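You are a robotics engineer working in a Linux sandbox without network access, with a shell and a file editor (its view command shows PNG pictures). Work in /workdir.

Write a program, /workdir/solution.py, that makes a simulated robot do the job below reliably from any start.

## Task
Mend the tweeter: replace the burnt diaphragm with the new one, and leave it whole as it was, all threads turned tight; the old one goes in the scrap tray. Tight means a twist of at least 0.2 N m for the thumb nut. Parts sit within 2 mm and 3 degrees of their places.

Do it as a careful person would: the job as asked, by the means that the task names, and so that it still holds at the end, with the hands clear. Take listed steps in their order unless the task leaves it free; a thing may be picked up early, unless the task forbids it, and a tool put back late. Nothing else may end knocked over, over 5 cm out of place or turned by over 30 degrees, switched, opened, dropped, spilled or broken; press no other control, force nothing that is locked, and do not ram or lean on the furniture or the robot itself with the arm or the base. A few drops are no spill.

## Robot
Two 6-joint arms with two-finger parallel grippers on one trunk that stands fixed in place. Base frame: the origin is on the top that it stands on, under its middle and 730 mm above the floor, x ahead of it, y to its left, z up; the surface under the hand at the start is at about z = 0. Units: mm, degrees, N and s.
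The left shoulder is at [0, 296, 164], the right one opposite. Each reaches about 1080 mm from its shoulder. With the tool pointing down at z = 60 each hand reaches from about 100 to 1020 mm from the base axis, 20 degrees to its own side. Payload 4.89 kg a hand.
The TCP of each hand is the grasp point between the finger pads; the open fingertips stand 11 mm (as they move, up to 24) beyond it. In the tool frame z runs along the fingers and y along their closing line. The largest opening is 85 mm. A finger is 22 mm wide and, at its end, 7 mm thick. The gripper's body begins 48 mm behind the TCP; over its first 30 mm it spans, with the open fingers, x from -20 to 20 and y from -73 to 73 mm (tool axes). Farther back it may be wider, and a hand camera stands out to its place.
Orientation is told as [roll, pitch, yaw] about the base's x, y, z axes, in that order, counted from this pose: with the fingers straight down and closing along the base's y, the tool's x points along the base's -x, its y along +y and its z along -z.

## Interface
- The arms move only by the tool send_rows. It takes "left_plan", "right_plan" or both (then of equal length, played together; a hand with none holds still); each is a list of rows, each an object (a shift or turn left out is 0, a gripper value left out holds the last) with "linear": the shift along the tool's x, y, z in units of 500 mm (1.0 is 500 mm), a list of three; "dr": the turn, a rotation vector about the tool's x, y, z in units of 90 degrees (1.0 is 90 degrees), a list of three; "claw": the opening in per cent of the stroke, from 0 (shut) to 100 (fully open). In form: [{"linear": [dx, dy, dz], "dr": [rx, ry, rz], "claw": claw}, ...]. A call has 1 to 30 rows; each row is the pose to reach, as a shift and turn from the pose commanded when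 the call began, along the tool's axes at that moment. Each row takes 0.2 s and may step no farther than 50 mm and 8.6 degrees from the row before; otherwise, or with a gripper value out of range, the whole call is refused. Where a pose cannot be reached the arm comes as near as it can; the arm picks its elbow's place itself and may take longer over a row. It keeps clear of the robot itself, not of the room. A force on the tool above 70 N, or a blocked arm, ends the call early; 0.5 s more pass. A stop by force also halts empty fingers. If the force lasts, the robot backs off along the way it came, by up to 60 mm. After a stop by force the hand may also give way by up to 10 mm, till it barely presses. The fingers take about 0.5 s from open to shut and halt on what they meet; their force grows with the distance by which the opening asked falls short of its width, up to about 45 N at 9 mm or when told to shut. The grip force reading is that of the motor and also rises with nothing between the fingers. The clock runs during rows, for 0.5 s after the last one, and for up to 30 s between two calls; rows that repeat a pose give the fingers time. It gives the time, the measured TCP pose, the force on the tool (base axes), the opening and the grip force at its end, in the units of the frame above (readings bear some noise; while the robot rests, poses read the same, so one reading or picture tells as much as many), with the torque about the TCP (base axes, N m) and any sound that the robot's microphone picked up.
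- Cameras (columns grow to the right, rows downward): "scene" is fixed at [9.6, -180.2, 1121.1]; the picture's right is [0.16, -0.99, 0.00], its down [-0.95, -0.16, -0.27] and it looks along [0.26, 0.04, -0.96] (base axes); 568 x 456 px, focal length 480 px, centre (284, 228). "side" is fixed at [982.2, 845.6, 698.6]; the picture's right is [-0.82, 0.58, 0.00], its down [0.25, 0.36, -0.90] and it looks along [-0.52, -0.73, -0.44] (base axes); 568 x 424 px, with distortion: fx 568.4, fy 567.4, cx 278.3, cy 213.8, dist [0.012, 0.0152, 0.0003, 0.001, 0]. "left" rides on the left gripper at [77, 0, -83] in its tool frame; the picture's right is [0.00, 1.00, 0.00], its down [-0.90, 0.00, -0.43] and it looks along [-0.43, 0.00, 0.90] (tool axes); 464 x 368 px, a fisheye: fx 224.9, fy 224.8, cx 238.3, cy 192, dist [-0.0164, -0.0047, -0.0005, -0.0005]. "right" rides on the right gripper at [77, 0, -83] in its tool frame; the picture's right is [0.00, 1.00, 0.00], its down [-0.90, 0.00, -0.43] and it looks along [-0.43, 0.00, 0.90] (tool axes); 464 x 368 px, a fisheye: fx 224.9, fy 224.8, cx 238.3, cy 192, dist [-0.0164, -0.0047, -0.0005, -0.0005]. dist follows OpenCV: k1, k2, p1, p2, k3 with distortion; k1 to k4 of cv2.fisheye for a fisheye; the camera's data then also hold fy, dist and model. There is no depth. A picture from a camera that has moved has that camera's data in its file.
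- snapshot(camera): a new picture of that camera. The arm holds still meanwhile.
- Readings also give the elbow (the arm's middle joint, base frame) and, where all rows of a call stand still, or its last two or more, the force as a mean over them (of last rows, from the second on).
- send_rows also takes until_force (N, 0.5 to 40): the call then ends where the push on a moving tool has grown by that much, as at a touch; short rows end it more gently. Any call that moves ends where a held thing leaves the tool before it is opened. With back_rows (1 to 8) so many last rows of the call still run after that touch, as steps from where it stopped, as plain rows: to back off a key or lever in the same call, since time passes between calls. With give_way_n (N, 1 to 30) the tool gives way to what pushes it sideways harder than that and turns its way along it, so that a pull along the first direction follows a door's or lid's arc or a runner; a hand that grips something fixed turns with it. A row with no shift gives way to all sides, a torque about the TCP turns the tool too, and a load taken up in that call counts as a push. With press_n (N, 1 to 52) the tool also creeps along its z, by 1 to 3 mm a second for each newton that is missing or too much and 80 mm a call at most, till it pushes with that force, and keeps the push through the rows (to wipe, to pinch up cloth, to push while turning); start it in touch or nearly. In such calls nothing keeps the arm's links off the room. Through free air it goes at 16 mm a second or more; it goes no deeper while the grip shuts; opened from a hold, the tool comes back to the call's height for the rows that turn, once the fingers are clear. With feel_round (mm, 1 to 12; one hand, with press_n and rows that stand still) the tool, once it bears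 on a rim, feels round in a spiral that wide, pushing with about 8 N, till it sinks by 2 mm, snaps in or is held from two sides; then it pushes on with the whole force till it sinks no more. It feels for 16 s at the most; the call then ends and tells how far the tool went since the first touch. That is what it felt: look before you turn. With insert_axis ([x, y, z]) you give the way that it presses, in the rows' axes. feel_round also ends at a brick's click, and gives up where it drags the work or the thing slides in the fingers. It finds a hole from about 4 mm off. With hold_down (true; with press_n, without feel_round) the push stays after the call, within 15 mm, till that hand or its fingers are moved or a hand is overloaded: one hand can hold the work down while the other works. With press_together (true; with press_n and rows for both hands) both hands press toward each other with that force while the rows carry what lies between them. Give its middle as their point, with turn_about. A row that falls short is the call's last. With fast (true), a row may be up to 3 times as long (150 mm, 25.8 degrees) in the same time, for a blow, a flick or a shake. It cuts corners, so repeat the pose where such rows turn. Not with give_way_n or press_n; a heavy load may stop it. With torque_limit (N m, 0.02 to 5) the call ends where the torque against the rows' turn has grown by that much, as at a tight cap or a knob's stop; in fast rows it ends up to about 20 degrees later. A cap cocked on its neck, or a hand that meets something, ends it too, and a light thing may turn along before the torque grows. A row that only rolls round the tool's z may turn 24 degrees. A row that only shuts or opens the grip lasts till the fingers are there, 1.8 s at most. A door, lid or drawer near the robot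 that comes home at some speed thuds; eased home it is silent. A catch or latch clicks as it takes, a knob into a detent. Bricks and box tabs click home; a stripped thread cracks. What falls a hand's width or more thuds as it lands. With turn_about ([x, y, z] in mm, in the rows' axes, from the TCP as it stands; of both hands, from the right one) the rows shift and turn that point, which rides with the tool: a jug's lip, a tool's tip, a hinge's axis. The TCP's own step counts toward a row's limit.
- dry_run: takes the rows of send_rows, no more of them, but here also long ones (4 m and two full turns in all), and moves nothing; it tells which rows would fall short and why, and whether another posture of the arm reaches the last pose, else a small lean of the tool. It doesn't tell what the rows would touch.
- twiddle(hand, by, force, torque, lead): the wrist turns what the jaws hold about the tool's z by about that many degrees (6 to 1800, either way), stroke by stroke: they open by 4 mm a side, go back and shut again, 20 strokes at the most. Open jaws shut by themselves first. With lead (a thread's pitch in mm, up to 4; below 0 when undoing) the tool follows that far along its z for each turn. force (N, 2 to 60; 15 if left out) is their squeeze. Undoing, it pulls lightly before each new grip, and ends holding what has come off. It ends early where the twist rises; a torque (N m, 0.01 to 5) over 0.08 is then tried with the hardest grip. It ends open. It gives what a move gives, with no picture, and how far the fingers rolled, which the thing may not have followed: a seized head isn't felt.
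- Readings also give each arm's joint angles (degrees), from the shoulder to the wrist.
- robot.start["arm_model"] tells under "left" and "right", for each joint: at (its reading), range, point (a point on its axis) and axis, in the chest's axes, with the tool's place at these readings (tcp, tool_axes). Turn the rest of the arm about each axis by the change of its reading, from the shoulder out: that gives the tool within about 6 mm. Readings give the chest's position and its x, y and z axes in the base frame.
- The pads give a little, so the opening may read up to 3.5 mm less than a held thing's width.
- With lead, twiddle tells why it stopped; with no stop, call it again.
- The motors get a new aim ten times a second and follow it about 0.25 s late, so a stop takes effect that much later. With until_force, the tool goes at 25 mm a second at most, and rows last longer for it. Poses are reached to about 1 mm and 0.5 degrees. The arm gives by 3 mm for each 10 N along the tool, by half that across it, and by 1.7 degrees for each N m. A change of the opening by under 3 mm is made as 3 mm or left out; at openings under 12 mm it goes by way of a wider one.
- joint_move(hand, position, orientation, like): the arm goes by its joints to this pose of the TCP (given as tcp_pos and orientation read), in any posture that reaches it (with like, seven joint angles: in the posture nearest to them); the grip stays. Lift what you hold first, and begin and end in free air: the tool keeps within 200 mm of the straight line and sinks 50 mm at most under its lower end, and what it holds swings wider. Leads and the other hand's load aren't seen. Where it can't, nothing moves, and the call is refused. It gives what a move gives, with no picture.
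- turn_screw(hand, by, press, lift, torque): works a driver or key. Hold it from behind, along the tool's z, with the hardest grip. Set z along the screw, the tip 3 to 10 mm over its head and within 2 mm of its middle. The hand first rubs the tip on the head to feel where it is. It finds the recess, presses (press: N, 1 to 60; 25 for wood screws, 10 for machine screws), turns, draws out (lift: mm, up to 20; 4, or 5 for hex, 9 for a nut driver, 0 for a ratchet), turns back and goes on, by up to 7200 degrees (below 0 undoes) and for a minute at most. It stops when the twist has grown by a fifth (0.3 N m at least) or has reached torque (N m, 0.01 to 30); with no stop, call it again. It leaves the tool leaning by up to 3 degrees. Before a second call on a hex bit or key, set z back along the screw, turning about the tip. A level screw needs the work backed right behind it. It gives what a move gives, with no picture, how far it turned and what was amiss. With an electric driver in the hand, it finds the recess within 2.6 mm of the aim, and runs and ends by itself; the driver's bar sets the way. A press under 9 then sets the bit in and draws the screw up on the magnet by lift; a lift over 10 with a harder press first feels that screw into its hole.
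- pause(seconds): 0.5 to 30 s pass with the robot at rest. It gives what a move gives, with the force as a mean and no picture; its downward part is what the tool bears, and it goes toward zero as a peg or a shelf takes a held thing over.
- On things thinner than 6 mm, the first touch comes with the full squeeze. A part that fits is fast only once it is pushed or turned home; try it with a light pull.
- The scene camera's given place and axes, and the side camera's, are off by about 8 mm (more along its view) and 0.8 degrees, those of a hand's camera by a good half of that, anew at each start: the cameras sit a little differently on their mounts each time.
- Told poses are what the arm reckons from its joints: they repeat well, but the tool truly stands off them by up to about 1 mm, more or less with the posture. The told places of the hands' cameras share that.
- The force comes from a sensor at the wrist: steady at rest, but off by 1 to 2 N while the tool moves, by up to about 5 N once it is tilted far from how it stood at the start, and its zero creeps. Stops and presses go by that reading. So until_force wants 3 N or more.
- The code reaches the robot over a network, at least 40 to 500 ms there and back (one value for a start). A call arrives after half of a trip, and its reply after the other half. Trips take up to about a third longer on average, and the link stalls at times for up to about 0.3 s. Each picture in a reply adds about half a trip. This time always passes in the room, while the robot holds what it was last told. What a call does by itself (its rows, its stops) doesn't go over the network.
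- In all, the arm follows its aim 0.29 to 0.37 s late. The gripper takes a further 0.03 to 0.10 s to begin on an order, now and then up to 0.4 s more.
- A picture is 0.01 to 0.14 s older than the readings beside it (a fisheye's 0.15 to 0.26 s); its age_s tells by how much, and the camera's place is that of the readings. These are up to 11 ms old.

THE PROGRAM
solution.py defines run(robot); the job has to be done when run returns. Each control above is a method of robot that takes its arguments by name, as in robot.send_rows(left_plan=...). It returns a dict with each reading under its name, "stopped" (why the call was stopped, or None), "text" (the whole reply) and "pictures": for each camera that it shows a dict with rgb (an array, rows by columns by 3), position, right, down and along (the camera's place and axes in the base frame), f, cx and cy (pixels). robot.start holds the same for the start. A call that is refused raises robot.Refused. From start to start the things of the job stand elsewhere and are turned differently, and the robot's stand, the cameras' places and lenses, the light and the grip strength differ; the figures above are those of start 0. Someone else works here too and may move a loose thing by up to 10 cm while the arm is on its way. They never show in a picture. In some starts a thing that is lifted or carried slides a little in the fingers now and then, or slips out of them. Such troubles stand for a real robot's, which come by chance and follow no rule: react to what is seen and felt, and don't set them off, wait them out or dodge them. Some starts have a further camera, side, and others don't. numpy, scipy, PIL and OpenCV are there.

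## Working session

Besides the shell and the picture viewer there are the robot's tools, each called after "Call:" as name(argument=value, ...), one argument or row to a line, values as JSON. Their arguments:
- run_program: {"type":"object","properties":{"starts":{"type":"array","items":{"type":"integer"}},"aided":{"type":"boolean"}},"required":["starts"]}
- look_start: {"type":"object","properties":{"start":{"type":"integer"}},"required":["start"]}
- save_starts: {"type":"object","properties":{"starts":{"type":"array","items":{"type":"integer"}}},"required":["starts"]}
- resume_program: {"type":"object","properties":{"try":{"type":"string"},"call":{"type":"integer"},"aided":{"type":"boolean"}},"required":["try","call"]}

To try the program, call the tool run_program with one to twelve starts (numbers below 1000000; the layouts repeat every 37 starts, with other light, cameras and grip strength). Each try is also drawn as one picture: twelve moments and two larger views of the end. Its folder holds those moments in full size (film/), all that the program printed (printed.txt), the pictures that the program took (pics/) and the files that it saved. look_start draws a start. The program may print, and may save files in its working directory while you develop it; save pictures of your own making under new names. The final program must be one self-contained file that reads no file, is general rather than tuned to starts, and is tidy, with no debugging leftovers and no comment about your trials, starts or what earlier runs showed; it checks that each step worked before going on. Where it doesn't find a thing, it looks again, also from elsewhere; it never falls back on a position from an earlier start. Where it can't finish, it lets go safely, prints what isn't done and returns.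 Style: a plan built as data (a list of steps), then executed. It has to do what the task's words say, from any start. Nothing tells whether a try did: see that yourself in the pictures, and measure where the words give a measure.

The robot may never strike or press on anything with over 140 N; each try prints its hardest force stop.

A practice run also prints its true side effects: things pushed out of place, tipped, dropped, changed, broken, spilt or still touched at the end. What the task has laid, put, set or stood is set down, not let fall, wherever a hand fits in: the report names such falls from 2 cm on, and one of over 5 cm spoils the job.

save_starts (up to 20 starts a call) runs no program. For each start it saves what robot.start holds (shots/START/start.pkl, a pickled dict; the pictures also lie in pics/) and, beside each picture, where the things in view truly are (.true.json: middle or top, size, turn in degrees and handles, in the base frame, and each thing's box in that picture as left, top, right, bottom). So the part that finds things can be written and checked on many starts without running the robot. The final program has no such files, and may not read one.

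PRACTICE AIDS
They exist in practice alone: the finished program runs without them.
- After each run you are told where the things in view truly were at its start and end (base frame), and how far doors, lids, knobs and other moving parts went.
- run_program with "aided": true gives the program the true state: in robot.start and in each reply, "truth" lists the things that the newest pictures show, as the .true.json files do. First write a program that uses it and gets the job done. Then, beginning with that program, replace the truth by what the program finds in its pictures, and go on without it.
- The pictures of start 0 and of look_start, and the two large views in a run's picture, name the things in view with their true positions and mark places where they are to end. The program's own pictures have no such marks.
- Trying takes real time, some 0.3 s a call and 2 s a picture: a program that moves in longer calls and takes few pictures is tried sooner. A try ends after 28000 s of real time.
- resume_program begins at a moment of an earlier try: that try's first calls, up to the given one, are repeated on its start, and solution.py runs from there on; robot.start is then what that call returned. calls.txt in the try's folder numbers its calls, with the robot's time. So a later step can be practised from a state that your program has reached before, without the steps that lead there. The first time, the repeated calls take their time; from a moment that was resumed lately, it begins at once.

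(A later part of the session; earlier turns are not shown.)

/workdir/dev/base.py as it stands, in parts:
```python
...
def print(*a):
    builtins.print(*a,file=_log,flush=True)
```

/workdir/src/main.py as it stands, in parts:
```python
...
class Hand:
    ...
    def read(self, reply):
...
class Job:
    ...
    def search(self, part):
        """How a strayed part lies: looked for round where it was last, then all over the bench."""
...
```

```bash
cd /workdir; cat dev/lg.sh; for s in 1050 1056; do echo "######## $s"; grep -n "PLANNED\|DROPPED" runs/024_start$s/log.txt | cut -c1-170; n=$(grep -n DROPPED runs/024_start$s/log.txt | grep cover | tail -1 | cut -d: -f1); tail -n +$n runs/024_start$s/log.txt | grep -v " fit \| dry " | cut -c18-260 | head -42; done
```

```text
#!/bin/sh
# usage: lg.sh run from to  (line numbers)
sed -n "$2,$3p" runs/$1/log.txt | grep -v "truth" | sed 's/  */ /g; s/; the commanded pose now.*//; s/(right hand): the force on the tool changed by as much as was asked/touch/; s/, /,/g; s/-> None //; s/^ *[0-9]* \([0-9]*\)\.[0-9] [0-9]*/\1/' | cut -c1-170
######## 1050
105:  93  158.9   277    PLANNED [np.str_('remove cover'), np.str_('remove nut 1')]
110:  98  168.7   291      DROPPED nut 1 at [243.4  16.  165.8   0.1  -0.1  76.4]
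306: 268  516.7   956      DROPPED cover at [299.3 -13.7 154.4  -0.1   0.    5.5]
      DROPPED cover at [299.3 -13.7 154.4  -0.1   0.    5.5]
      grip(36.00) -> None A[ 0.6  0.5 -0.1  0.1] P[299.3, -13.7, 154.4] O[-0.1, 0.0, 5.5] F[-0.45, -0.63, 0.27] T[0.06, -0.07, 0.0] w36.0 gf0
      TROUBLE in carry the hand didn't get to its place (the held thing left the tool) A[ 0.6  0.5 -0.1  0.1] P[299.3, -13.7, 154.4] O[-0.1, 0.0, 5.5] F[-0.45, -0.63, 0.27] T[0.06, -0.07, 0.0] w36.0 gf0
    TROUBLE in set_down the hand didn't get to its place (the held thing left the tool) A[ 0.6  0.5 -0.1  0.1] P[299.3, -13.7, 154.4] O[-0.1, 0.0, 5.5] F[-0.45, -0.63, 0.27] T[0.06, -0.07, 0.0] w36.0 gf0
  FAILED the hand didn't get to its place (the held thing left the tool)
  ===== tidy_up middle [225.11 -81.49] studs 78.54526369273663 lead [0. 0.]
  retrieve(cover)
    search(cover)
        truth magne[225,-81,45]/-131/0 diaph[409,202,15]/-92/0 ring[224,-81,67]/-131/0 cover[345,33,25]/10/180 nut[312,-196,17]/-124/0 nut[256,60,17]/179/0 nut[92,-136,17]/136/0 burnt[225,-81,59]/-131/0
        truth magne[225,-81,45]/-131/0 diaph[409,202,15]/-92/0 ring[224,-81,67]/-131/0 cover[345,33,25]/10/180 nut[312,-196,17]/-124/0 nut[256,60,17]/179/0 nut[92,-136,17]/136/0 burnt[225,-81,59]/-131/0
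        truth magne[225,-81,45]/-131/0 diaph[409,202,15]/-92/0 ring[224,-81,67]/-131/0 cover[345,33,25]/10/180 nut[312,-196,17]/-124/0 nut[256,60,17]/179/0 nut[92,-136,17]/136/0 burnt[225,-81,59]/-131/0 stick[-35,110,28]/163/0
        truth magne[225,-81,45]/-131/0 diaph[409,202,15]/-92/0 ring[224,-81,67]/-131/0 cover[345,33,25]/10/180 nut[312,-196,17]/-124/0 nut[256,60,17]/179/0 nut[92,-136,17]/136/0 burnt[225,-81,59]/-131/0
        truth magne[225,-81,45]/-131/0 diaph[409,202,15]/-92/0 ring[224,-81,67]/-131/0 cover[345,33,25]/10/180 nut[312,-196,17]/-124/0 nut[256,60,17]/179/0 nut[92,-136,17]/136/0 burnt[225,-81,59]/-131/0
        truth magne[225,-81,45]/-131/0 diaph[409,202,15]/-92/0 ring[224,-81,67]/-131/0 cover[345,33,25]/10/180 nut[312,-196,17]/-124/0 nut[256,60,17]/179/0 nut[92,-136,17]/136/0 burnt[225,-81,59]/-131/0
        truth magne[225,-81,45]/-131/0 diaph[409,202,15]/-92/0 ring[224,-81,67]/-131/0 cover[345,33,25]/10/180 nut[312,-196,17]/-124/0 nut[256,60,17]/179/0 nut[92,-136,17]/136/0 burnt[225,-81,59]/-131/0 key[65,290,3]/-86/0 stick[-35,110,28]/16
        truth magne[225,-81,45]/-131/0 diaph[409,202,15]/-92/0 ring[224,-81,67]/-131/0 cover[345,33,25]/10/180 nut[312,-196,17]/-124/0 nut[256,60,17]/179/0 nut[92,-136,17]/136/0 burnt[225,-81,59]/-131/0
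    search(cover) -> [0.73 [345.18  33.15  37.8 ] [-0.02 -0.04  1.  ]] A[-0.   0.1  0.2 -0.2] P[449.0, -45.0, 169.8] O[-0.1, 0.2, 0.2] F[-0.4, -0.1, 0.2] T[-0.01, -0.07, -0.01] w36.0 gf0
    clear_spot(cover)
      free_spot(cover) -> [344.  32.] A[-0.   0.1  0.2 -0.2] P[449.0, -45.0, 169.8] O[-0.1, 0.2, 0.2] F[-0.4, -0.1, 0.2] T[-0.01, -0.07, -0.01] w36.0 gf0
        truth magne[225,-81,45]/-131/0 diaph[409,202,15]/-92/0 ring[224,-81,67]/-131/0 cover[345,33,25]/10/180 nut[312,-196,17]/-124/0 nut[256,60,17]/179/0 nut[92,-136,17]/136/0 burnt[225,-81,59]/-131/0
    first_free(cover, list324) -> [344.8   32.53  70.29   0.     0.     0.  ] A[ 0.   0.   0.1 -0.2] P[424.4, 29.4, 169.9] O[-0.1, 0.1, 0.2] F[0.3, -0.6, -0.3] T[0.08, 0.04, -0.01] w36.0 gf0
    grip(59.00) -> None A[ 0.1  0.   0.2 -0.2] P[424.3, 29.4, 169.8] O[-0.1, 0.2, 0.2] F[0.13, -0.58, -0.18] T[0.11, 0.03, -0.02] w58.9 gf0
    feel(70.29, 3, 5) -> False A[-0.2 -0.2 -0.1 -0.2] P[345.0, 32.7, 70.4] O[-0.1, 0.2, 0.2] F[-0.2, -0.7, 0.4] T[0.1, -0.01, 0.0] w58.9 gf0
    grip(36.00) -> None A[-0.2 -0.2 -0.1 -0.2] P[345.0, 32.7, 70.4] O[-0.1, 0.2, 0.2] F[-0.12, -0.61, 0.56] T[0.07, 0.0, 0.01] w35.7 gf0
    TROUBLE in retrieve the fingers don't have the cover A[-0.2 -0.2 -0.1 -0.2] P[345.0, 32.7, 70.4] O[-0.1, 0.2, 0.2] F[-0.12, -0.61, 0.56] T[0.07, 0.0, 0.01] w35.7 gf0
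  FAILED the fingers don't have the cover
  ===== tidy_up middle [225.11 -81.49] studs 78.54526369273663 lead [0. 0.]
  grip(45.70) -> None A[-0.1 -0.2 -0.  -0.2] P[344.9, 32.7, 70.3] O[-0.1, 0.2, 0.2] F[-0.13, -0.61, 0.57] T[0.07, 0.03, 0.0] w46.1 gf0
  retrieve(cover)
    search(cover)
        truth magne[225,-81,45]/-131/0 diaph[409,202,15]/-92/0 ring[224,-81,67]/-131/0 cover[345,33,25]/10/180 nut[312,-196,17]/-124/0 nut[256,60,17]/179/0 nut[92,-136,17]/136/0 burnt[225,-81,59]/-131/0
        truth magne[225,-81,45]/-131/0 diaph[409,202,15]/-92/0 ring[224,-81,67]/-131/0 cover[345,33,25]/10/180 nut[312,-196,17]/-124/0 nut[256,60,17]/179/0 nut[92,-136,17]/136/0 burnt[225,-81,59]/-131/0
        truth magne[225,-81,45]/-131/0 diaph[409,202,15]/-92/0 ring[224,-81,67]/-131/0 cover[345,33,25]/10/180 nut[312,-196,17]/-124/0 nut[256,60,17]/179/0 nut[92,-136,17]/136/0 burnt[225,-81,59]/-131/0
        truth magne[225,-81,45]/-131/0 diaph[409,202,15]/-92/0 ring[224,-81,67]/-131/0 cover[345,33,25]/10/180 nut[312,-196,17]/-124/0 nut[256,60,17]/179/0 nut[92,-136,17]/136/0 burnt[225,-81,59]/-131/0
        truth magne[225,-81,45]/-131/0 diaph[409,202,15]/-92/0 ring[224,-81,67]/-131/0 cover[345,33,25]/10/180 nut[312,-196,17]/-124/0 nut[256,60,17]/179/0 nut[92,-136,17]/136/0 burnt[225,-81,59]/-131/0
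        truth magne[225,-81,45]/-131/0 diaph[409,202,15]/-92/0 ring[224,-81,67]/-131/0 cover[345,33,25]/10/180 nut[312,-196,17]/-124/0 nut[256,60,17]/179/0 nut[92,-136,17]/136/0 burnt[225,-81,59]/-131/0
        truth magne[225,-81,45]/-131/0 diaph[409,202,15]/-92/0 ring[224,-81,67]/-131/0 cover[345,33,25]/10/180 nut[312,-196,17]/-124/0 nut[256,60,17]/179/0 nut[92,-136,17]/136/0 burnt[225,-81,59]/-131/0 stick[-35,110,28]/163/0 key[65,290,3]/-8
        truth magne[225,-81,45]/-131/0 diaph[409,202,15]/-92/0 ring[224,-81,67]/-131/0 cover[345,33,25]/10/180 nut[312,-196,17]/-124/0 nut[256,60,17]/179/0 nut[92,-136,17]/136/0 burnt[225,-81,59]/-131/0
    search(cover) -> [0.74 [345.37  33.02  36.72] [-0.   -0.04  1.  ]] A[ 0.4  0.1  0.2 -0.2] P[444.9, -50.3, 169.8] O[-0.1, 0.2, 0.2] F[-0.2, -0.5, 0.1] T[0.04, -0.01, -0.02] w45.5 gf0
    clear_spot(cover)
      free_spot(cover) -> [344.  32.] A[ 0.4  0.1  0.2 -0.2] P[444.9, -50.3, 169.8] O[-0.1, 0.2, 0.2] F[-0.2, -0.5, 0.1] T[0.04, -0.01, -0.02] w45.5 gf0
        truth magne[225,-81,45]/-131/0 diaph[409,202,15]/-92/0 ring[224,-81,67]/-131/0 cover[345,33,25]/10/180 nut[312,-196,17]/-124/0 nut[256,60,17]/179/0 nut[92,-136,17]/136/0 burnt[225,-81,59]/-131/0
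######## 1056
107:  94  139.7   266    PLANNED [np.str_('refit cover'), np.str_('refit nut 2')]
431: 382  597.6  1117      DROPPED cover at [159.1 -69.1 153.9   0.   -0.1   7.9]
      DROPPED cover at [159.1 -69.1 153.9   0.   -0.1   7.9]
      grip(36.00) -> None A[ 0.3  0.6  0.2 -0.1] P[159.1, -69.1, 153.9] O[0.0, -0.1, 7.9] F[1.0, -0.05, -0.28] T[-0.01, 0.12, 0.0] w36.0 gf0
      TROUBLE in carry the hand didn't get to its place (the held thing left the tool) A[ 0.3  0.6  0.2 -0.1] P[159.1, -69.1, 153.9] O[0.0, -0.1, 7.9] F[1.0, -0.05, -0.28] T[-0.01, 0.12, 0.0] w36.0 gf0
    TROUBLE in insert the hand didn't get to its place (the held thing left the tool) A[ 0.3  0.6  0.2 -0.1] P[159.1, -69.1, 153.9] O[0.0, -0.1, 7.9] F[1.0, -0.05, -0.28] T[-0.01, 0.12, 0.0] w36.0 gf0
  FAILED the hand didn't get to its place (the held thing left the tool)
  ===== tidy_up middle [159.43 -68.72] studs 8.261480364948511 lead [-0.03  0.17]
  retrieve(cover)
    search(cover)
        truth magne[159,-69,45]/-82/0 diaph[159,-69,59]/-82/0 ring[158,-68,67]/-82/0 cover[382,-28,25]/-80/180 nut[264,32,17]/-176/0 nut[243,-184,17]/117/0 nut[293,-148,17]/-178/0 burnt[174,148,15]/-90/0 stick[-35,110,28]/163/0
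        truth magne[159,-69,45]/-82/0 diaph[159,-69,59]/-82/0 ring[158,-68,67]/-82/0 cover[382,-28,25]/-80/180 nut[264,32,17]/-176/0 nut[243,-184,17]/117/0 nut[293,-148,17]/-178/0 burnt[174,148,15]/-90/0 stick[-35,110,28]/163/0 key[65,290,3]/-
        truth magne[159,-69,45]/-82/0 diaph[159,-69,59]/-82/0 ring[158,-68,67]/-82/0 cover[382,-28,25]/-80/180 nut[264,32,17]/-176/0 nut[243,-184,17]/117/0 nut[293,-148,17]/-178/0 burnt[174,148,15]/-90/0 stick[-35,110,28]/163/0 key[65,290,3]/-
        truth magne[159,-69,45]/-82/0 diaph[159,-69,59]/-82/0 ring[158,-68,67]/-82/0 cover[382,-28,25]/-80/180 nut[264,32,17]/-176/0 nut[243,-184,17]/117/0 nut[293,-148,17]/-178/0 burnt[174,148,15]/-90/0 stick[-35,110,28]/163/0
        truth magne[159,-69,45]/-82/0 diaph[159,-69,59]/-82/0 cover[382,-28,25]/-80/180 nut[264,32,17]/-176/0 nut[243,-184,17]/117/0 nut[293,-148,17]/-178/0 burnt[174,148,15]/-90/0
        truth magne[159,-69,45]/-82/0 diaph[159,-69,59]/-82/0 cover[382,-28,25]/-80/180 nut[264,32,17]/-176/0 nut[243,-184,17]/117/0 nut[293,-148,17]/-178/0 burnt[174,148,15]/-90/0
        truth magne[159,-69,45]/-82/0 diaph[159,-69,59]/-82/0 ring[158,-68,67]/-82/0 cover[382,-28,25]/-80/180 nut[264,32,17]/-176/0 nut[243,-184,17]/117/0 nut[293,-148,17]/-178/0 burnt[174,148,15]/-90/0 stick[-35,110,28]/163/0 key[65,290,3]/-
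        truth magne[159,-69,45]/-82/0 diaph[159,-69,59]/-82/0 cover[382,-28,25]/-80/180 nut[264,32,17]/-176/0 nut[243,-184,17]/117/0 nut[293,-148,17]/-178/0 burnt[174,148,15]/-90/0
    search(cover) -> [0.68 [378.13 -32.16  43.64] [-0.2  -0.27  0.94]] A[0.1 0.4 0.1 0.2] P[437.4, -99.1, 169.9] O[0.1, 0.0, -0.2] F[0.1, 0.5, 0.1] T[-0.08, -0.01, -0.01] w36.0 gf0
    clear_spot(cover)
      free_spot(cover) -> [380. -32.] A[0.1 0.4 0.1 0.2] P[437.4, -99.1, 169.9] O[0.1, 0.0, -0.2] F[0.1, 0.5, 0.1] T[-0.08, -0.01, -0.01] w36.0 gf0
        truth magne[159,-69,45]/-82/0 diaph[159,-69,59]/-82/0 cover[382,-28,25]/-80/180 nut[264,32,17]/-176/0 nut[243,-184,17]/117/0 nut[293,-148,17]/-178/0 burnt[174,148,15]/-90/0
    first_free(cover, list208) -> [372.48 -40.06  74.62   0.   -15.    54.41] A[ 0.7 -0.2 -0.5  0.1] P[451.5, -29.6, 170.5] O[0.0, 0.0, -0.1] F[0.1, -0.6, -0.2] T[0.08, -0.01, 0.01] w36.0 gf0
    grip(59.00) -> None A[ 0.7  0.3 -0.6  0.2] P[451.5, -30.1, 170.6] O[0.0, 0.0, -0.2] F[0.19, -0.62, -0.25] T[0.08, 0.0, 0.01] w59.2 gf0
    feel(74.62, 3, 5) -> False A[-0.2 -0.3 -0.1 -0.1] P[372.7, -39.8, 74.7] O[-0.1, -15.0, 54.5] F[-0.2, -1.0, -0.2] T[0.15, -0.09, 0.01] w59.2 gf0
    grip(36.00) -> None A[-0.2 -0.3 -0.1 -0.1] P[372.7, -39.8, 74.7] O[-0.1, -15.0, 54.5] F[0.0, -0.54, -0.03] T[0.1, -0.07, 0.01] w36.0 gf0
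    TROUBLE in retrieve the fingers don't have the cover A[-0.2 -0.3 -0.1 -0.1] P[372.7, -39.8, 74.7] O[-0.1, -15.0, 54.5] F[0.0, -0.54, -0.03] T[0.1, -0.07, 0.01] w36.0 gf0
  FAILED the fingers don't have the cover
  ===== tidy_up middle [159.43 -68.72] studs 8.261480364948511 lead [-0.03  0.17]
  grip(46.00) -> None A[-0.2 -0.3 -0.1 -0.1] P[372.7, -39.8, 74.7] O[-0.1, -15.0, 54.5] F[-0.04, -0.54, 0.0] T[0.07, -0.04, 0.02] w46.1 gf0
  retrieve(cover)
    search(cover)
        truth magne[159,-69,45]/-82/0 diaph[159,-69,59]/-82/0 ring[158,-68,67]/-82/0 cover[382,-28,25]/-80/180 nut[264,32,17]/-176/0 nut[243,-184,17]/117/0 nut[293,-148,17]/-178/0 burnt[174,148,15]/-90/0
        truth magne[159,-69,45]/-82/0 diaph[159,-69,59]/-82/0 ring[158,-68,67]/-82/0 cover[382,-28,25]/-80/180 nut[264,32,17]/-176/0 nut[243,-184,17]/117/0 nut[293,-148,17]/-178/0 burnt[174,148,15]/-90/0
        truth magne[159,-69,45]/-82/0 diaph[159,-69,59]/-82/0 ring[158,-68,67]/-82/0 cover[382,-28,25]/-80/180 nut[264,32,17]/-176/0 nut[243,-184,17]/117/0 nut[293,-148,17]/-178/0 burnt[174,148,15]/-90/0
        truth magne[159,-69,45]/-82/0 diaph[159,-69,59]/-82/0 ring[158,-68,67]/-82/0 cover[382,-28,25]/-80/180 nut[264,32,17]/-176/0 nut[243,-184,17]/117/0 nut[293,-148,17]/-178/0 burnt[174,148,15]/-90/0
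        truth magne[159,-69,45]/-82/0 diaph[159,-69,59]/-82/0 cover[382,-28,25]/-80/180 nut[264,32,17]/-176/0 nut[243,-184,17]/117/0 nut[293,-148,17]/-178/0 burnt[174,148,15]/-90/0
        truth magne[159,-69,45]/-82/0 diaph[159,-69,59]/-82/0 cover[382,-28,25]/-80/180 nut[264,32,17]/-176/0 nut[243,-184,17]/117/0 nut[293,-148,17]/-178/0
        truth magne[159,-69,45]/-82/0 diaph[159,-69,59]/-82/0 ring[158,-68,67]/-82/0 cover[382,-28,25]/-80/180 nut[264,32,17]/-176/0 nut[243,-184,17]/117/0 nut[293,-148,17]/-178/0 burnt[174,148,15]/-90/0
        truth magne[159,-69,45]/-82/0 diaph[159,-69,59]/-82/0 cover[382,-28,25]/-80/180 nut[264,32,17]/-176/0 nut[243,-184,17]/117/0 nut[293,-148,17]/-178/0
    search(cover) -> [0.74 [381.87 -29.9   37.08] [ 0.01 -0.08  1.  ]] A[ 0.2 -0.  -0.4  0.2] P[472.8, -109.4, 170.4] O[-0.1, 0.1, -0.2] F[0.0, 0.0, -0.1] T[-0.01, 0.01, 0.0] w46.1 gf0
    clear_spot(cover)
      free_spot(cover) -> [380. -28.] A[ 0.2 -0.  -0.4  0.2] P[472.8, -109.4, 170.4] O[-0.1, 0.1, -0.2] F[0.0, 0.0, -0.1] T[-0.01, 0.01, 0.0] w46.1 gf0
        truth magne[159,-69,45]/-82/0 diaph[159,-69,59]/-82/0 cover[382,-28,25]/-80/180 nut[264,32,17]/-176/0 nut[243,-184,17]/117/0 nut[293,-148,17]/-178/0 burnt[174,148,15]/-90/0
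```

```bash
cd /workdir; for s in 1054 1055 1059; do echo "######## $s"; grep -n "PLANNED\|DROPPED" runs/024_start$s/log.txt | cut -c1-170; n=$(grep -n DROPPED runs/024_start$s/log.txt | tail -1 | cut -d: -f1); tail -n +$n runs/024_start$s/log.txt | grep  "truth" | sed -n '2p;$p' | cut -c25-300;  tail -n +$n runs/024_start$s/log.txt | grep -v " fit \|truth" | sed 's/ A\[.*P\[/ P[/; s/ F\[.*\] w/ w/; s/  */ /g' | cut -c12-200 | head -36; done
```

```text
######## 1054
105:  93  160.7   284    PLANNED [np.str_('scrap burnt diaphragm'), np.str_('remove nut 3')]
226: 205  408.7   784      DROPPED nut 3 at [ 315.3 -208.7  148.6   -0.1   -0.2   31.8]
 truth magne[305,-84,45]/-149/0 diaph[404,167,15]/-94/0 cover[305,-84,73]/-149/0 nut[319,-170,11]/5/73 nut[385,36,17]/-147/0 nut[165,-116,17]/-147/0
 truth magne[305,-84,45]/-149/0 diaph[404,167,15]/-94/0 cover[305,-84,73]/-149/0 nut[319,-170,11]/5/73 nut[385,36,17]/-147/0 nut[165,-116,17]/-147/0
784 DROPPED nut 3 at [ 315.3 -208.7 148.6 -0.1 -0.2 31.8]
787 grip(16.00) -> None P[315.0, -208.8, 193.3] O[-0.1, -0.2, 31.8] w15.5 gf0
787 TROUBLE in carry the hand didn't get to its place (the held thing left the tool) P[315.0, -208.8, 193.3] O[-0.1, -0.2, 31.8] w15.5 gf0
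787 TROUBLE in set_down the hand didn't get to its place (the held thing left the tool) P[315.0, -208.8, 193.3] O[-0.1, -0.2, 31.8] w15.5 gf0
787 FAILED the hand didn't get to its place (the held thing left the tool)
787 ===== tidy_up middle [304.39 -83.48] studs 61.7468836591579 lead [0. 0.]
787 retrieve(nut 3)
787 search(nut 3)
849 search(nut 3) -> [0.67 [ 318.97 -169.65 11.06] [-0.06 0.96 0.27]] P[420.4, -253.2, 170.0] O[0.0, 0.2, 0.0] w15.5 gf0
849 clear_spot(nut 3)
849 free_spot(nut 3) -> [ 320. -228.] P[420.4, -253.2, 170.0] O[0.0, 0.2, 0.0] w15.5 gf0
862 first_free(nut 3, list264) -> None P[400.3, -231.4, 170.0] O[-0.1, 0.2, 0.0] w15.5 gf0
862 make_way(nut 3)
862 TROUBLE in make_way the hand has no room for the nut 3 P[400.3, -231.4, 170.0] O[-0.1, 0.2, 0.0] w15.5 gf0
862 TROUBLE in retrieve the hand has no room for the nut 3 P[400.3, -231.4, 170.0] O[-0.1, 0.2, 0.0] w15.5 gf0
862 FAILED the hand has no room for the nut 3
862 ===== tidy_up middle [304.39 -83.48] studs 61.7468836591579 lead [0. 0.]
862 retrieve(nut 3)
862 search(nut 3)
934 search(nut 3) -> [0.66 [ 319.51 -169.79 11.12] [-0.06 0.98 0.2 ]] P[419.9, -253.1, 170.2] O[0.0, -0.1, 0.0] w15.5 gf0
934 clear_spot(nut 3)
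934 free_spot(nut 3) -> [ 320. -228.] P[419.9, -253.1, 170.2] O[0.0, -0.1, 0.0] w15.5 gf0
947 first_free(nut 3, list264) -> None P[400.5, -231.2, 170.1] O[0.0, -0.1, 0.0] w15.5 gf0
947 make_way(nut 3)
947 TROUBLE in make_way the hand has no room for the nut 3 P[400.5, -231.2, 170.1] O[0.0, -0.1, 0.0] w15.5 gf0
947 TROUBLE in retrieve the hand has no room for the nut 3 P[400.5, -231.2, 170.1] O[0.0, -0.1, 0.0] w15.5 gf0
947 FAILED the hand has no room for the nut 3
947 ===== tidy_up middle [304.39 -83.48] studs 61.7468836591579 lead [0. 0.]
947 retrieve(nut 3)
947 search(nut 3)
1018 search(nut 3) -> [0.64 [ 318.89 -170.07 10.69] [-0.05 0.97 0.23]] P[420.1, -253.2, 169.6] O[0.0, -0.1, 0.0] w15.5 gf0
1018 clear_spot(nut 3)
1018 free_spot(nut 3) -> [ 320. -228.] P[420.1, -253.2, 169.6] O[0.0, -0.1, 0.0] w15.5 gf0
1030 first_free(nut 3, list264) -> None P[400.9, -231.5, 170.4] O[0.0, -0.1, 0.0] w15.5 gf0
1030 make_way(nut 3)
1030 TROUBLE in make_way the hand has no room for the nut 3 P[400.9, -231.5, 170.4] O[0.0, -0.1, 0.0] w15.5 gf0
######## 1055
104:  90  143.3   265    PLANNED [np.str_('scrap burnt diaphragm'), np.str_('refit cover')]
344: 324  526.7  1002      DROPPED burnt diaphragm at [199.2 -27.1  67.6   0.1  -0.1  -6.1]
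 truth magne[195,-230,45]/-162/0 diaph[398,160,15]/-89/0 ring[368,-128,7]/-150/0 cover[287,-36,25]/-150/0 nut[221,-88,17]/-93/0 nut[292,-124,17]/-58/0 nut[88,-132,17]/-62/0 stick[-35,110,28]/163/0 key[65,290,3]/-86/0
 truth magne[195,-230,45]/-162/0 diaph[398,160,15]/-89/0 ring[368,-128,7]/-150/0 cover[287,-36,25]/-150/0 nut[221,-88,17]/-93/0 nut[292,-124,17]/-58/0 nut[88,-132,17]/-62/0 key[65,290,3]/-86/0 stick[-35,110,28]/163/0
1002 DROPPED burnt diaphragm at [199.2 -27.1 67.6 0.1 -0.1 -6.1]
1007 grip(48.00) -> None P[199.0, -27.5, 113.0] O[0.1, -0.1, -6.1] w48.4 gf0
1007 TROUBLE in carry the hand didn't get to its place (the held thing left the tool) P[199.0, -27.5, 113.0] O[0.1, -0.1, -6.1] w48.4 gf0
1007 TROUBLE in set_down the hand didn't get to its place (the held thing left the tool) P[199.0, -27.5, 113.0] O[0.1, -0.1, -6.1] w48.4 gf0
1007 FAILED the hand didn't get to its place (the held thing left the tool)
1007 ===== tidy_up middle [ 195.23 -230. ] studs 47.569210559129715 lead [0. 0.]
1010 grip(58.40) -> None P[199.0, -27.5, 113.1] O[0.1, -0.1, -6.1] w58.3 gf0
1013 retrieve(burnt diaphragm)
1013 search(burnt diaphragm)
1084 search(burnt diaphragm) -> [0.61 [ 368.24 -128.73 22.16] [ 0.12 -0.22 0.97]] P[457.6, -200.0, 170.2] O[0.2, 0.0, 0.2] w58.3 gf0
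1084 locate(scrap tray)
1094 fourfold -33.15
1095 first_free(burnt diaphragm, list1144) -> [ 368.64 -129.39 35.88 0. 5. -60. ] P[278.6, 179.3, 170.4] O[0.1, 0.0, 0.2] w58.3 gf0
1098 grip(71.00) -> None P[278.2, 179.4, 170.3] O[0.1, 0.0, 0.2] w71.6 gf0
1119 feel(35.88, 3, 5) -> False P[368.7, -129.2, 35.9] O[0.1, 5.2, -59.8] w71.6 gf0
1121 grip(48.00) -> None P[368.7, -129.2, 36.0] O[0.1, 5.2, -59.8] w48.4 gf0
1121 TROUBLE in retrieve the fingers don't have the burnt diaphragm P[368.7, -129.2, 36.0] O[0.1, 5.2, -59.8] w48.4 gf0
1121 FAILED the fingers don't have the burnt diaphragm
1121 ===== tidy_up middle [ 195.23 -230. ] studs 47.569210559129715 lead [0. 0.]
1124 grip(58.40) -> None P[368.6, -129.2, 35.9] O[0.0, 5.2, -59.8] w58.3 gf0
1129 retrieve(burnt diaphragm)
1129 search(burnt diaphragm)
1189 search(burnt diaphragm) -> [0.61 [ 368.36 -128.12 22. ] [ 0.19 -0.09 0.98]] P[462.8, -203.6, 169.9] O[0.0, 0.0, 0.1] w58.3 gf0
1189 locate(scrap tray)
1198 fourfold -33.07
1199 first_free(burnt diaphragm, list1144) -> [ 367.88 -127.89 35.56 0. 0. -15. ] P[278.2, 180.5, 169.9] O[-0.1, 0.0, 0.1] w58.3 gf0
1202 grip(71.00) -> None P[278.6, 180.2, 170.0] O[-0.1, 0.0, 0.1] w71.6 gf0
1223 feel(35.56, 3, 5) -> False P[367.8, -127.4, 35.5] O[-0.1, 0.1, -14.8] w71.6 gf0
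1226 grip(48.00) -> None P[367.8, -127.4, 35.5] O[-0.1, 0.2, -14.8] w48.4 gf0
1226 TROUBLE in retrieve the fingers don't have the burnt diaphragm P[367.8, -127.4, 35.5] O[-0.1, 0.2, -14.8] w48.4 gf0
1226 FAILED the fingers don't have the burnt diaphragm
1226 ===== tidy_up middle [ 195.23 -230. ] studs 47.569210559129715 lead [0. 0.]
1228 grip(58.40) -> None P[367.8, -127.4, 35.5] O[-0.1, 0.1, -14.8] w58.3 gf0
1234 retrieve(burnt diaphragm)
1234 search(burnt diaphragm)
1292 search(burnt diaphragm) -> [0.61 [ 368.48 -128.24 22. ] [ 0.16 -0.09 0.98]] P[463.2, -203.7, 170.0] O[0.0, 0.0, 0.0] w58.3 gf0
######## 1059
102:  89  147.3   263    PLANNED [np.str_('refit cover'), np.str_('remove ring')]
278: 253  456.3   862      DROPPED ring at [342.  -66.5 119.3  -0.1  -0.1  -4.8]
 truth magne[294,-123,45]/-97/0 diaph[402,199,15]/-79/0 ring[312,-97,66]/-99/24 cover[311,20,25]/-90/0 nut[393,-16,17]/5/0 nut[227,4,17]/-92/0 nut[152,-140,17]/8/0 burnt[294,-123,59]/-97/0
 truth magne[294,-123,45]/-97/0 diaph[402,199,15]/-79/0 ring[312,-97,66]/-99/24 cover[327,48,25]/-90/0 nut[393,-16,17]/5/0 nut[227,4,17]/-92/0 nut[152,-140,17]/8/0 burnt[294,-123,59]/-97/0 key[65,290,3]/-86/0
862 DROPPED ring at [342. -66.5 119.3 -0.1 -0.1 -4.8]
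863 grip(48.00) -> None P[341.9, -66.5, 119.3] O[-0.1, -0.1, -4.8] w47.7 gf0
863 TROUBLE in carry the hand didn't get to its place (the held thing left the tool) P[341.9, -66.5, 119.3] O[-0.1, -0.1, -4.8] w47.7 gf0
863 TROUBLE in set_down the hand didn't get to its place (the held thing left the tool) P[341.9, -66.5, 119.3] O[-0.1, -0.1, -4.8] w47.7 gf0
863 FAILED the hand didn't get to its place (the held thing left the tool)
863 ===== tidy_up middle [ 295.4 -123.14] studs 112.58676037192345 lead [0. 0.]
865 grip(57.70) -> None P[341.9, -66.5, 119.2] O[-0.1, -0.1, -4.8] w57.6 gf0
867 retrieve(ring)
867 search(ring)
901 search(ring) -> [0.77 [313.03 -97.01 65.29] [0.23 0.28 0.93]] P[413.8, -172.7, 175.7] O[-0.1, 0.0, -0.2] w57.6 gf0
901 clear_spot(ring)
901 free_spot(ring) -> [436. 48.] P[413.8, -172.7, 175.7] O[-0.1, 0.0, -0.2] w57.6 gf0
923 first_free(ring, list616) -> None P[515.7, 52.4, 169.8] O[-0.2, 0.0, -0.2] w57.6 gf0
923 make_way(ring)
923 clear_spot(cover)
923 free_spot(cover) -> [328. 48.] P[515.7, 52.4, 169.8] O[-0.2, 0.0, -0.2] w57.6 gf0
947 find light 5.6 base 0 score 0.94 [311.82 19.73] [ 0.05 -0.08]
947 reach_for(cover, 0)
948 grip(59.00) -> None P[392.0, 23.9, 169.1] O[-0.1, 0.0, -0.2] w57.6 gf0
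953 settle([311.82 19.73 79. 0. 0. 0. ]) -> None P[311.6, 19.6, 78.6] O[-0.1, 0.0, -0.2] w57.6 gf0
954 find light 5.6 base 0 score 0.70 [311.89 19.98] [0.07 0.25]
957 feel(57, 3, 5) -> False P[311.9, 19.9, 57.0] O[-0.1, 0.0, -0.2] w57.6 gf0
959 grip(36.00) -> None P[311.9, 19.8, 57.2] O[-0.2, -0.1, -0.3] w46.1 gf41
959 underside [ 0.18 0. 57.2 ] upward [-0. 0. -1.]
959 threefold 0.21
959 set_down([328. 48.], 0)
960 first_free(cover, gen) -> [328.13 48. 62.43 0. 0. 0. ] P[311.9, 19.8, 57.2] O[-0.2, -0.1, -0.3] w46.1 gf41
960 carry([328.13 48. ], 0.00, 0)
974 feel(65.43, 5, 4) -> False P[328.3, 47.9, 65.2] O[-0.1, 0.0, -0.2] w46.1 gf41
978 ! stopped in row 10 (right hand): the force on the tool changed by as much as was asked; the commanded pose now lies on the row's line, as far along as the tool got
978 feel(42.43, 1.20, 3) -> True P[328.3, 47.8, 57.3] O[-0.1, 0.0, -0.2] w46.1 gf41
980 grip(58) -> None P[328.3, 47.7, 56.9] O[-0.1, 0.0, -0.2] w57.9 gf0
982 release(cover, 0) -> None P[328.3, 47.8, 82.0] O[-0.1, 0.0, -0.2] w57.9 gf0
987 find light 5.6 base 0 score 0.92 [328.37 47.51] [ 0.24 -0.19]
987 retrieve(ring)
987 search(ring)
```

```bash
cd /workdir; python3 - <<'E'
import glob,re
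n=0
for f in sorted(glob.glob('runs/*/log.txt')):
    L=open(f).read().split('\n'); step=''
    for i,l in enumerate(L):
        if '=====' in l: step=l.split('=====')[1].split('middle')[0]
        if ' ! ' in l and 'left the tool' in l and not any('DROPPED' in x for x in L[i:i+4]):
            nx=[x for x in L[i:i+4] if ' P[' in x]
            print(f[5:-8],step,'t',l.split()[1],re.search(r' P\[[^\]]*\]',nx[0])[0] if nx else '', '|', L[i-1][18:80].strip())
E
ls runs | cut -d_ -f1 | uniq -c | tr '\n' ' '; grep -l "left the tool" runs/01[345]_*/printed.txt runs/01[345]_*/*.txt 2>/dev/null | sort -u
```

```text
016_start1006  remove nut 2  t 302.0  P[196.3, -51.9, 104.6] | set_down(nut 2, [196. -52.], 0)
016_start1016  remove nut 3  t 392.3  P[255.6, -4.2, 169.8] | set_down(nut 3, [256.  -4.], 0)
019_start1030  refit new diaphragm  t 519.0  P[321.1, 8.1, 169.8] | locate(tweeter)
019_start1035  remove cover  t 375.2  P[335.6, -29.4, 171.0] | underside [ 0.28  0.   57.8 ]
021_start1020  refit nut 2  t 856.6  P[167.5, -149.0, 164.0] | carry([ 257.26 -109.55], 0, 0.00)
022_start1037  tidy_up  t 567.8  P[154.7, 23.9, 148.2] | carry([119.93 124.  ], 0.00, -1.27)
023_start1038  tidy_up  t 783.3  P[153.0, 132.3, 94.2] | carry([124.19 132.  ], 0.00, 0.10)
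023_start1038  tidy_up  t 975.0  P[342.4, 93.0, 34.1] | feel(31.14, 3, 5) -> False A[-0.5 -0.   0.2 -0.1] P[342.5,
023_start1047  remove cover  t 374.1  P[157.4, -137.2, 155.1] | carry([319.95 -80.  ], 0.00, 0)
024_start1051  tidy_up  t 446.3  P[263.9, -171.3, 161.8] | carry([ 264.13 -172.  ], 0.00, 0.00)
024_start1051  tidy_up  t 506.2  P[206.9, -162.4, 134.7] | carry([ 197.17 -153.43], -75.00, -45.00)
024_start1053  refit nut 1  t 755.7  P[388.6, 9.0, 143.3] | feel(144.70, 5, 4) -> False A[-0.4 -0.4 -0.3  0. ] P[388.
024_start1053  refit nut 1  t 837.2  P[303.9, 77.1, 61.8] | carry([387.61  10.63], 0, 0.00)
      1 003       1 004       1 005       3 006       2 007       1 008       1 009       1 010       1 011       1 012      12 013       8 014       8 015      12 016       1 017       1 018      12 019      12 020       2 021      12 022      12 023      12 024 
```

```bash
cd /workdir; N=400 python3 dev/ev.py 024 2>&1 | cut -c1-210 | head -120
```

```text
024_start1050
  L110 DROP nut 1 at [243.4 16. 165.8]
      true [260,-112,96]/-131/0 [241,3,17]/-121/0 [182,-96,96]/-131/0 found 0.75 [241   3  16] t0
  L306 DROP cover at [299.3 -13.7 154.4]
      true [345,33,25]/10/180 found 0.73 [345  33  38] t0
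      L338 the fingers don't have the cover
      true [345,33,25]/10/180 found 0.74 [345  33  37] t0
      L367 the fingers don't have the cover
      true [345,33,25]/10/180 found 0.73 [345  33  38] t0
      L396 the fingers don't have the cover
      true [345,33,25]/10/180 found 0.73 [345  33  36] t0
      L425 the fingers don't have the cover
      true [345,33,25]/10/180 found 0.73 [345  33  38] t0
      L454 the fingers don't have the cover
024_start1051
  L225 DROP nut 3 at [311.4 -86.5 148.9]
      true [437,56,17]/-78/0 [244,68,17]/-171/0 [312,-87,102]/89/0 found 0.71 [312 -86 101] t0
      true [437,56,17]/-78/0 [244,68,17]/-171/0 [200,-165,17]/79/180 found 0.77 [ 200 -165   16] t180
      true [437,56,17]/-78/0 [244,68,17]/-171/0 [327,-211,11]/177/73 found 0.70 [ 327 -211   11] t77
  L595 DROP nut 1 at [376.8 -42.5 148.8]
      true [399,-5,17]/-80/0 [244,68,17]/-171/0 [323,-212,17]/-148/0 found 0.75 [399  -5  16] t0
024_start1052
  L371 DROP new diaphragm at [401.6 151.6 46.9]
      true [402,152,15]/-97/0 found 0.83 [402 152  13] t0
  L509 DROP cover at [160.7 -26. 153.7]
      true [167,-67,62]/-107/49 found 0.86 [167 -67  61] t50
024_start1053
  L335 DROP new diaphragm at [397.7 34.6 122.1]
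      true [400,52,11]/-92/0 found 0.77 [401  53  12] t0
      L535 the nut 1 slipped out of the fingers
      true [349,-172,17]/-8/0 [388,9,102]/-101/0 [273,-108,17]/-98/0 found 0.73 [389  10 100] t0
      true [349,-172,17]/-8/0 [303,78,17]/-101/0 [273,-108,17]/-98/0 found 0.78 [303  78  16] t0
  L846 DROP nut 3 at [ 373.7 -137.1 164.9]
      true [327,-230,17]/-37/180 [388,10,96]/-113/0 [360,-65,96]/-111/0 found 0.77 [ 327 -229   16] t180
      true [319,-224,11]/114/73 [388,10,96]/-113/0 [360,-65,96]/-111/0 found 0.68 [ 320 -223   11] t76
024_start1054
  L226 DROP nut 3 at [ 315.3 -208.7 148.6]
      true [319,-170,11]/5/73 [385,36,17]/-147/0 [165,-116,17]/-147/0 found 0.67 [ 319 -170   11] t74
      L271 the hand has no room for the nut 3
      true [319,-170,11]/5/73 [385,36,17]/-147/0 [165,-116,17]/-147/0 found 0.66 [ 320 -170   11] t78
      L312 the hand has no room for the nut 3
      true [319,-170,11]/5/73 [385,36,17]/-147/0 [165,-116,17]/-147/0 found 0.64 [ 319 -170   11] t77
      L353 the hand has no room for the nut 3
      true [319,-170,11]/5/73 [385,36,17]/-147/0 [165,-116,17]/-147/0 found 0.68 [ 319 -170   11] t76
      L394 the hand has no room for the nut 3
      true [319,-170,11]/5/73 [385,36,17]/-147/0 [165,-116,17]/-147/0 found 0.67 [ 319 -169   10] t74
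      L435 the hand has no room for the nut 3
024_start1055
  L344 DROP burnt diaphragm at [199.2 -27.1 67.6]
      true None found 0.61 [ 368 -129   22] t14
      L384 the fingers don't have the burnt diaphragm
      true None found 0.61 [ 368 -128   22] t11
      L420 the fingers don't have the burnt diaphragm
      true None found 0.61 [ 368 -128   22] t11
      L456 the fingers don't have the burnt diaphragm
      true None found 0.61 [ 368 -129   22] t14
      L492 the fingers don't have the burnt diaphragm
      true None found 0.61 [ 368 -128   22] t11
      L529 the fingers don't have the burnt diaphragm
024_start1056
  L431 DROP cover at [159.1 -69.1 153.9]
      true [382,-28,25]/-80/180 found 0.68 [378 -32  44] t20
      L463 the fingers don't have the cover
      true [382,-28,25]/-80/180 found 0.74 [382 -30  37] t0
      L492 the fingers don't have the cover
      true [382,-28,25]/-80/180 found 0.75 [382 -29  36] t0
      L521 the fingers don't have the cover
      true [382,-28,25]/-80/180 found 0.74 [382 -29  38] t0
      L550 the fingers don't have the cover
      true [382,-28,25]/-80/180 found 0.74 [382 -27  39] t0
      L579 the fingers don't have the cover
024_start1057
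  L368 DROP ring at [296.4 -82.5 119.4]
      true None found 0.77 [184  -2   8] t0
  L594 DROP nut 2 at [ 168.9 -148.3 111.7]
      true [322,-224,17]/-102/0 [291,-36,96]/-127/0 [169,-148,17]/-99/0 found 0.78 [ 169 -148   16] t0
024_start1058
  L407 DROP cover at [308.4 -19.7 153.7]
      true [349,-32,25]/-93/0 found 0.87 [350 -31  25] t0
  L590 DROP nut 2 at [189.3 -82.4 164.8]
      true [262,-151,11]/152/73 [188,50,96]/-30/0 [195,-120,17]/176/0 found 0.82 [ 196 -120   16] t0
      L743 the nut 3 isn't where it should be
      true [262,-151,11]/152/73 [188,51,96]/-30/0 [179,-28,96]/160/0 found 0.72 [ 263 -151   11] t76
024_start1059
  L278 DROP ring at [342. -66.5 119.3]
      true [312,-97,66]/-99/24 found 0.77 [313 -97  65] t22
      true [312,-97,66]/-99/24 found 0.77 [313 -97  66] t22
      L357 the hand has no room for the ring
      true [312,-97,66]/-99/24 found 0.78 [313 -97  65] t20
      L384 the hand has no room for the ring
      true [312,-97,66]/-99/24 found 0.78 [313 -97  66] t22
      L411 the hand has no room for the ring
      true [312,-97,66]/-99/24 found 0.77 [313 -97  66] t20
      L438 the hand has no room for the ring
      true [312,-97,66]/-99/24 found 0.78 [313 -97  66] t22
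      L465 the hand has no room for the ring
024_start1060
  L338 DROP new diaphragm at [315. 51.5 122.8]
      true [340,65,20]/-93/19 found 0.78 [339  65  20] t18
      L409 the new diaphragm slipped out of the fingers
      true [248,-41,61]/-5/4 found 0.81 [248 -41  60] t0
  L576 DROP nut 1 at [324.2 -89.9 148.5]
      true [345,-125,17]/-88/0 [137,-132,17]/-170/0 [220,-180,17]/-72/0 found 0.80 [ 344 -125   16] t0
024_start1061
  L168 DROP nut 2 at [195.9 59.9 145.4]
      true [337,19,17]/-73/0 [197,58,17]/-159/0 [221,-124,96]/-75/0 found 0.85 [196  58  16] t0
  L263 DROP nut 3 at [ 220.1 -123.7 148.6]
      true [337,19,17]/-73/0 [197,58,17]/-159/0 [221,-124,102]/98/0 found 0.80 [ 220 -124  101] t0
      L715 the hand didn't get to its place (None)
      L784 the nut 3 doesn't go in
```

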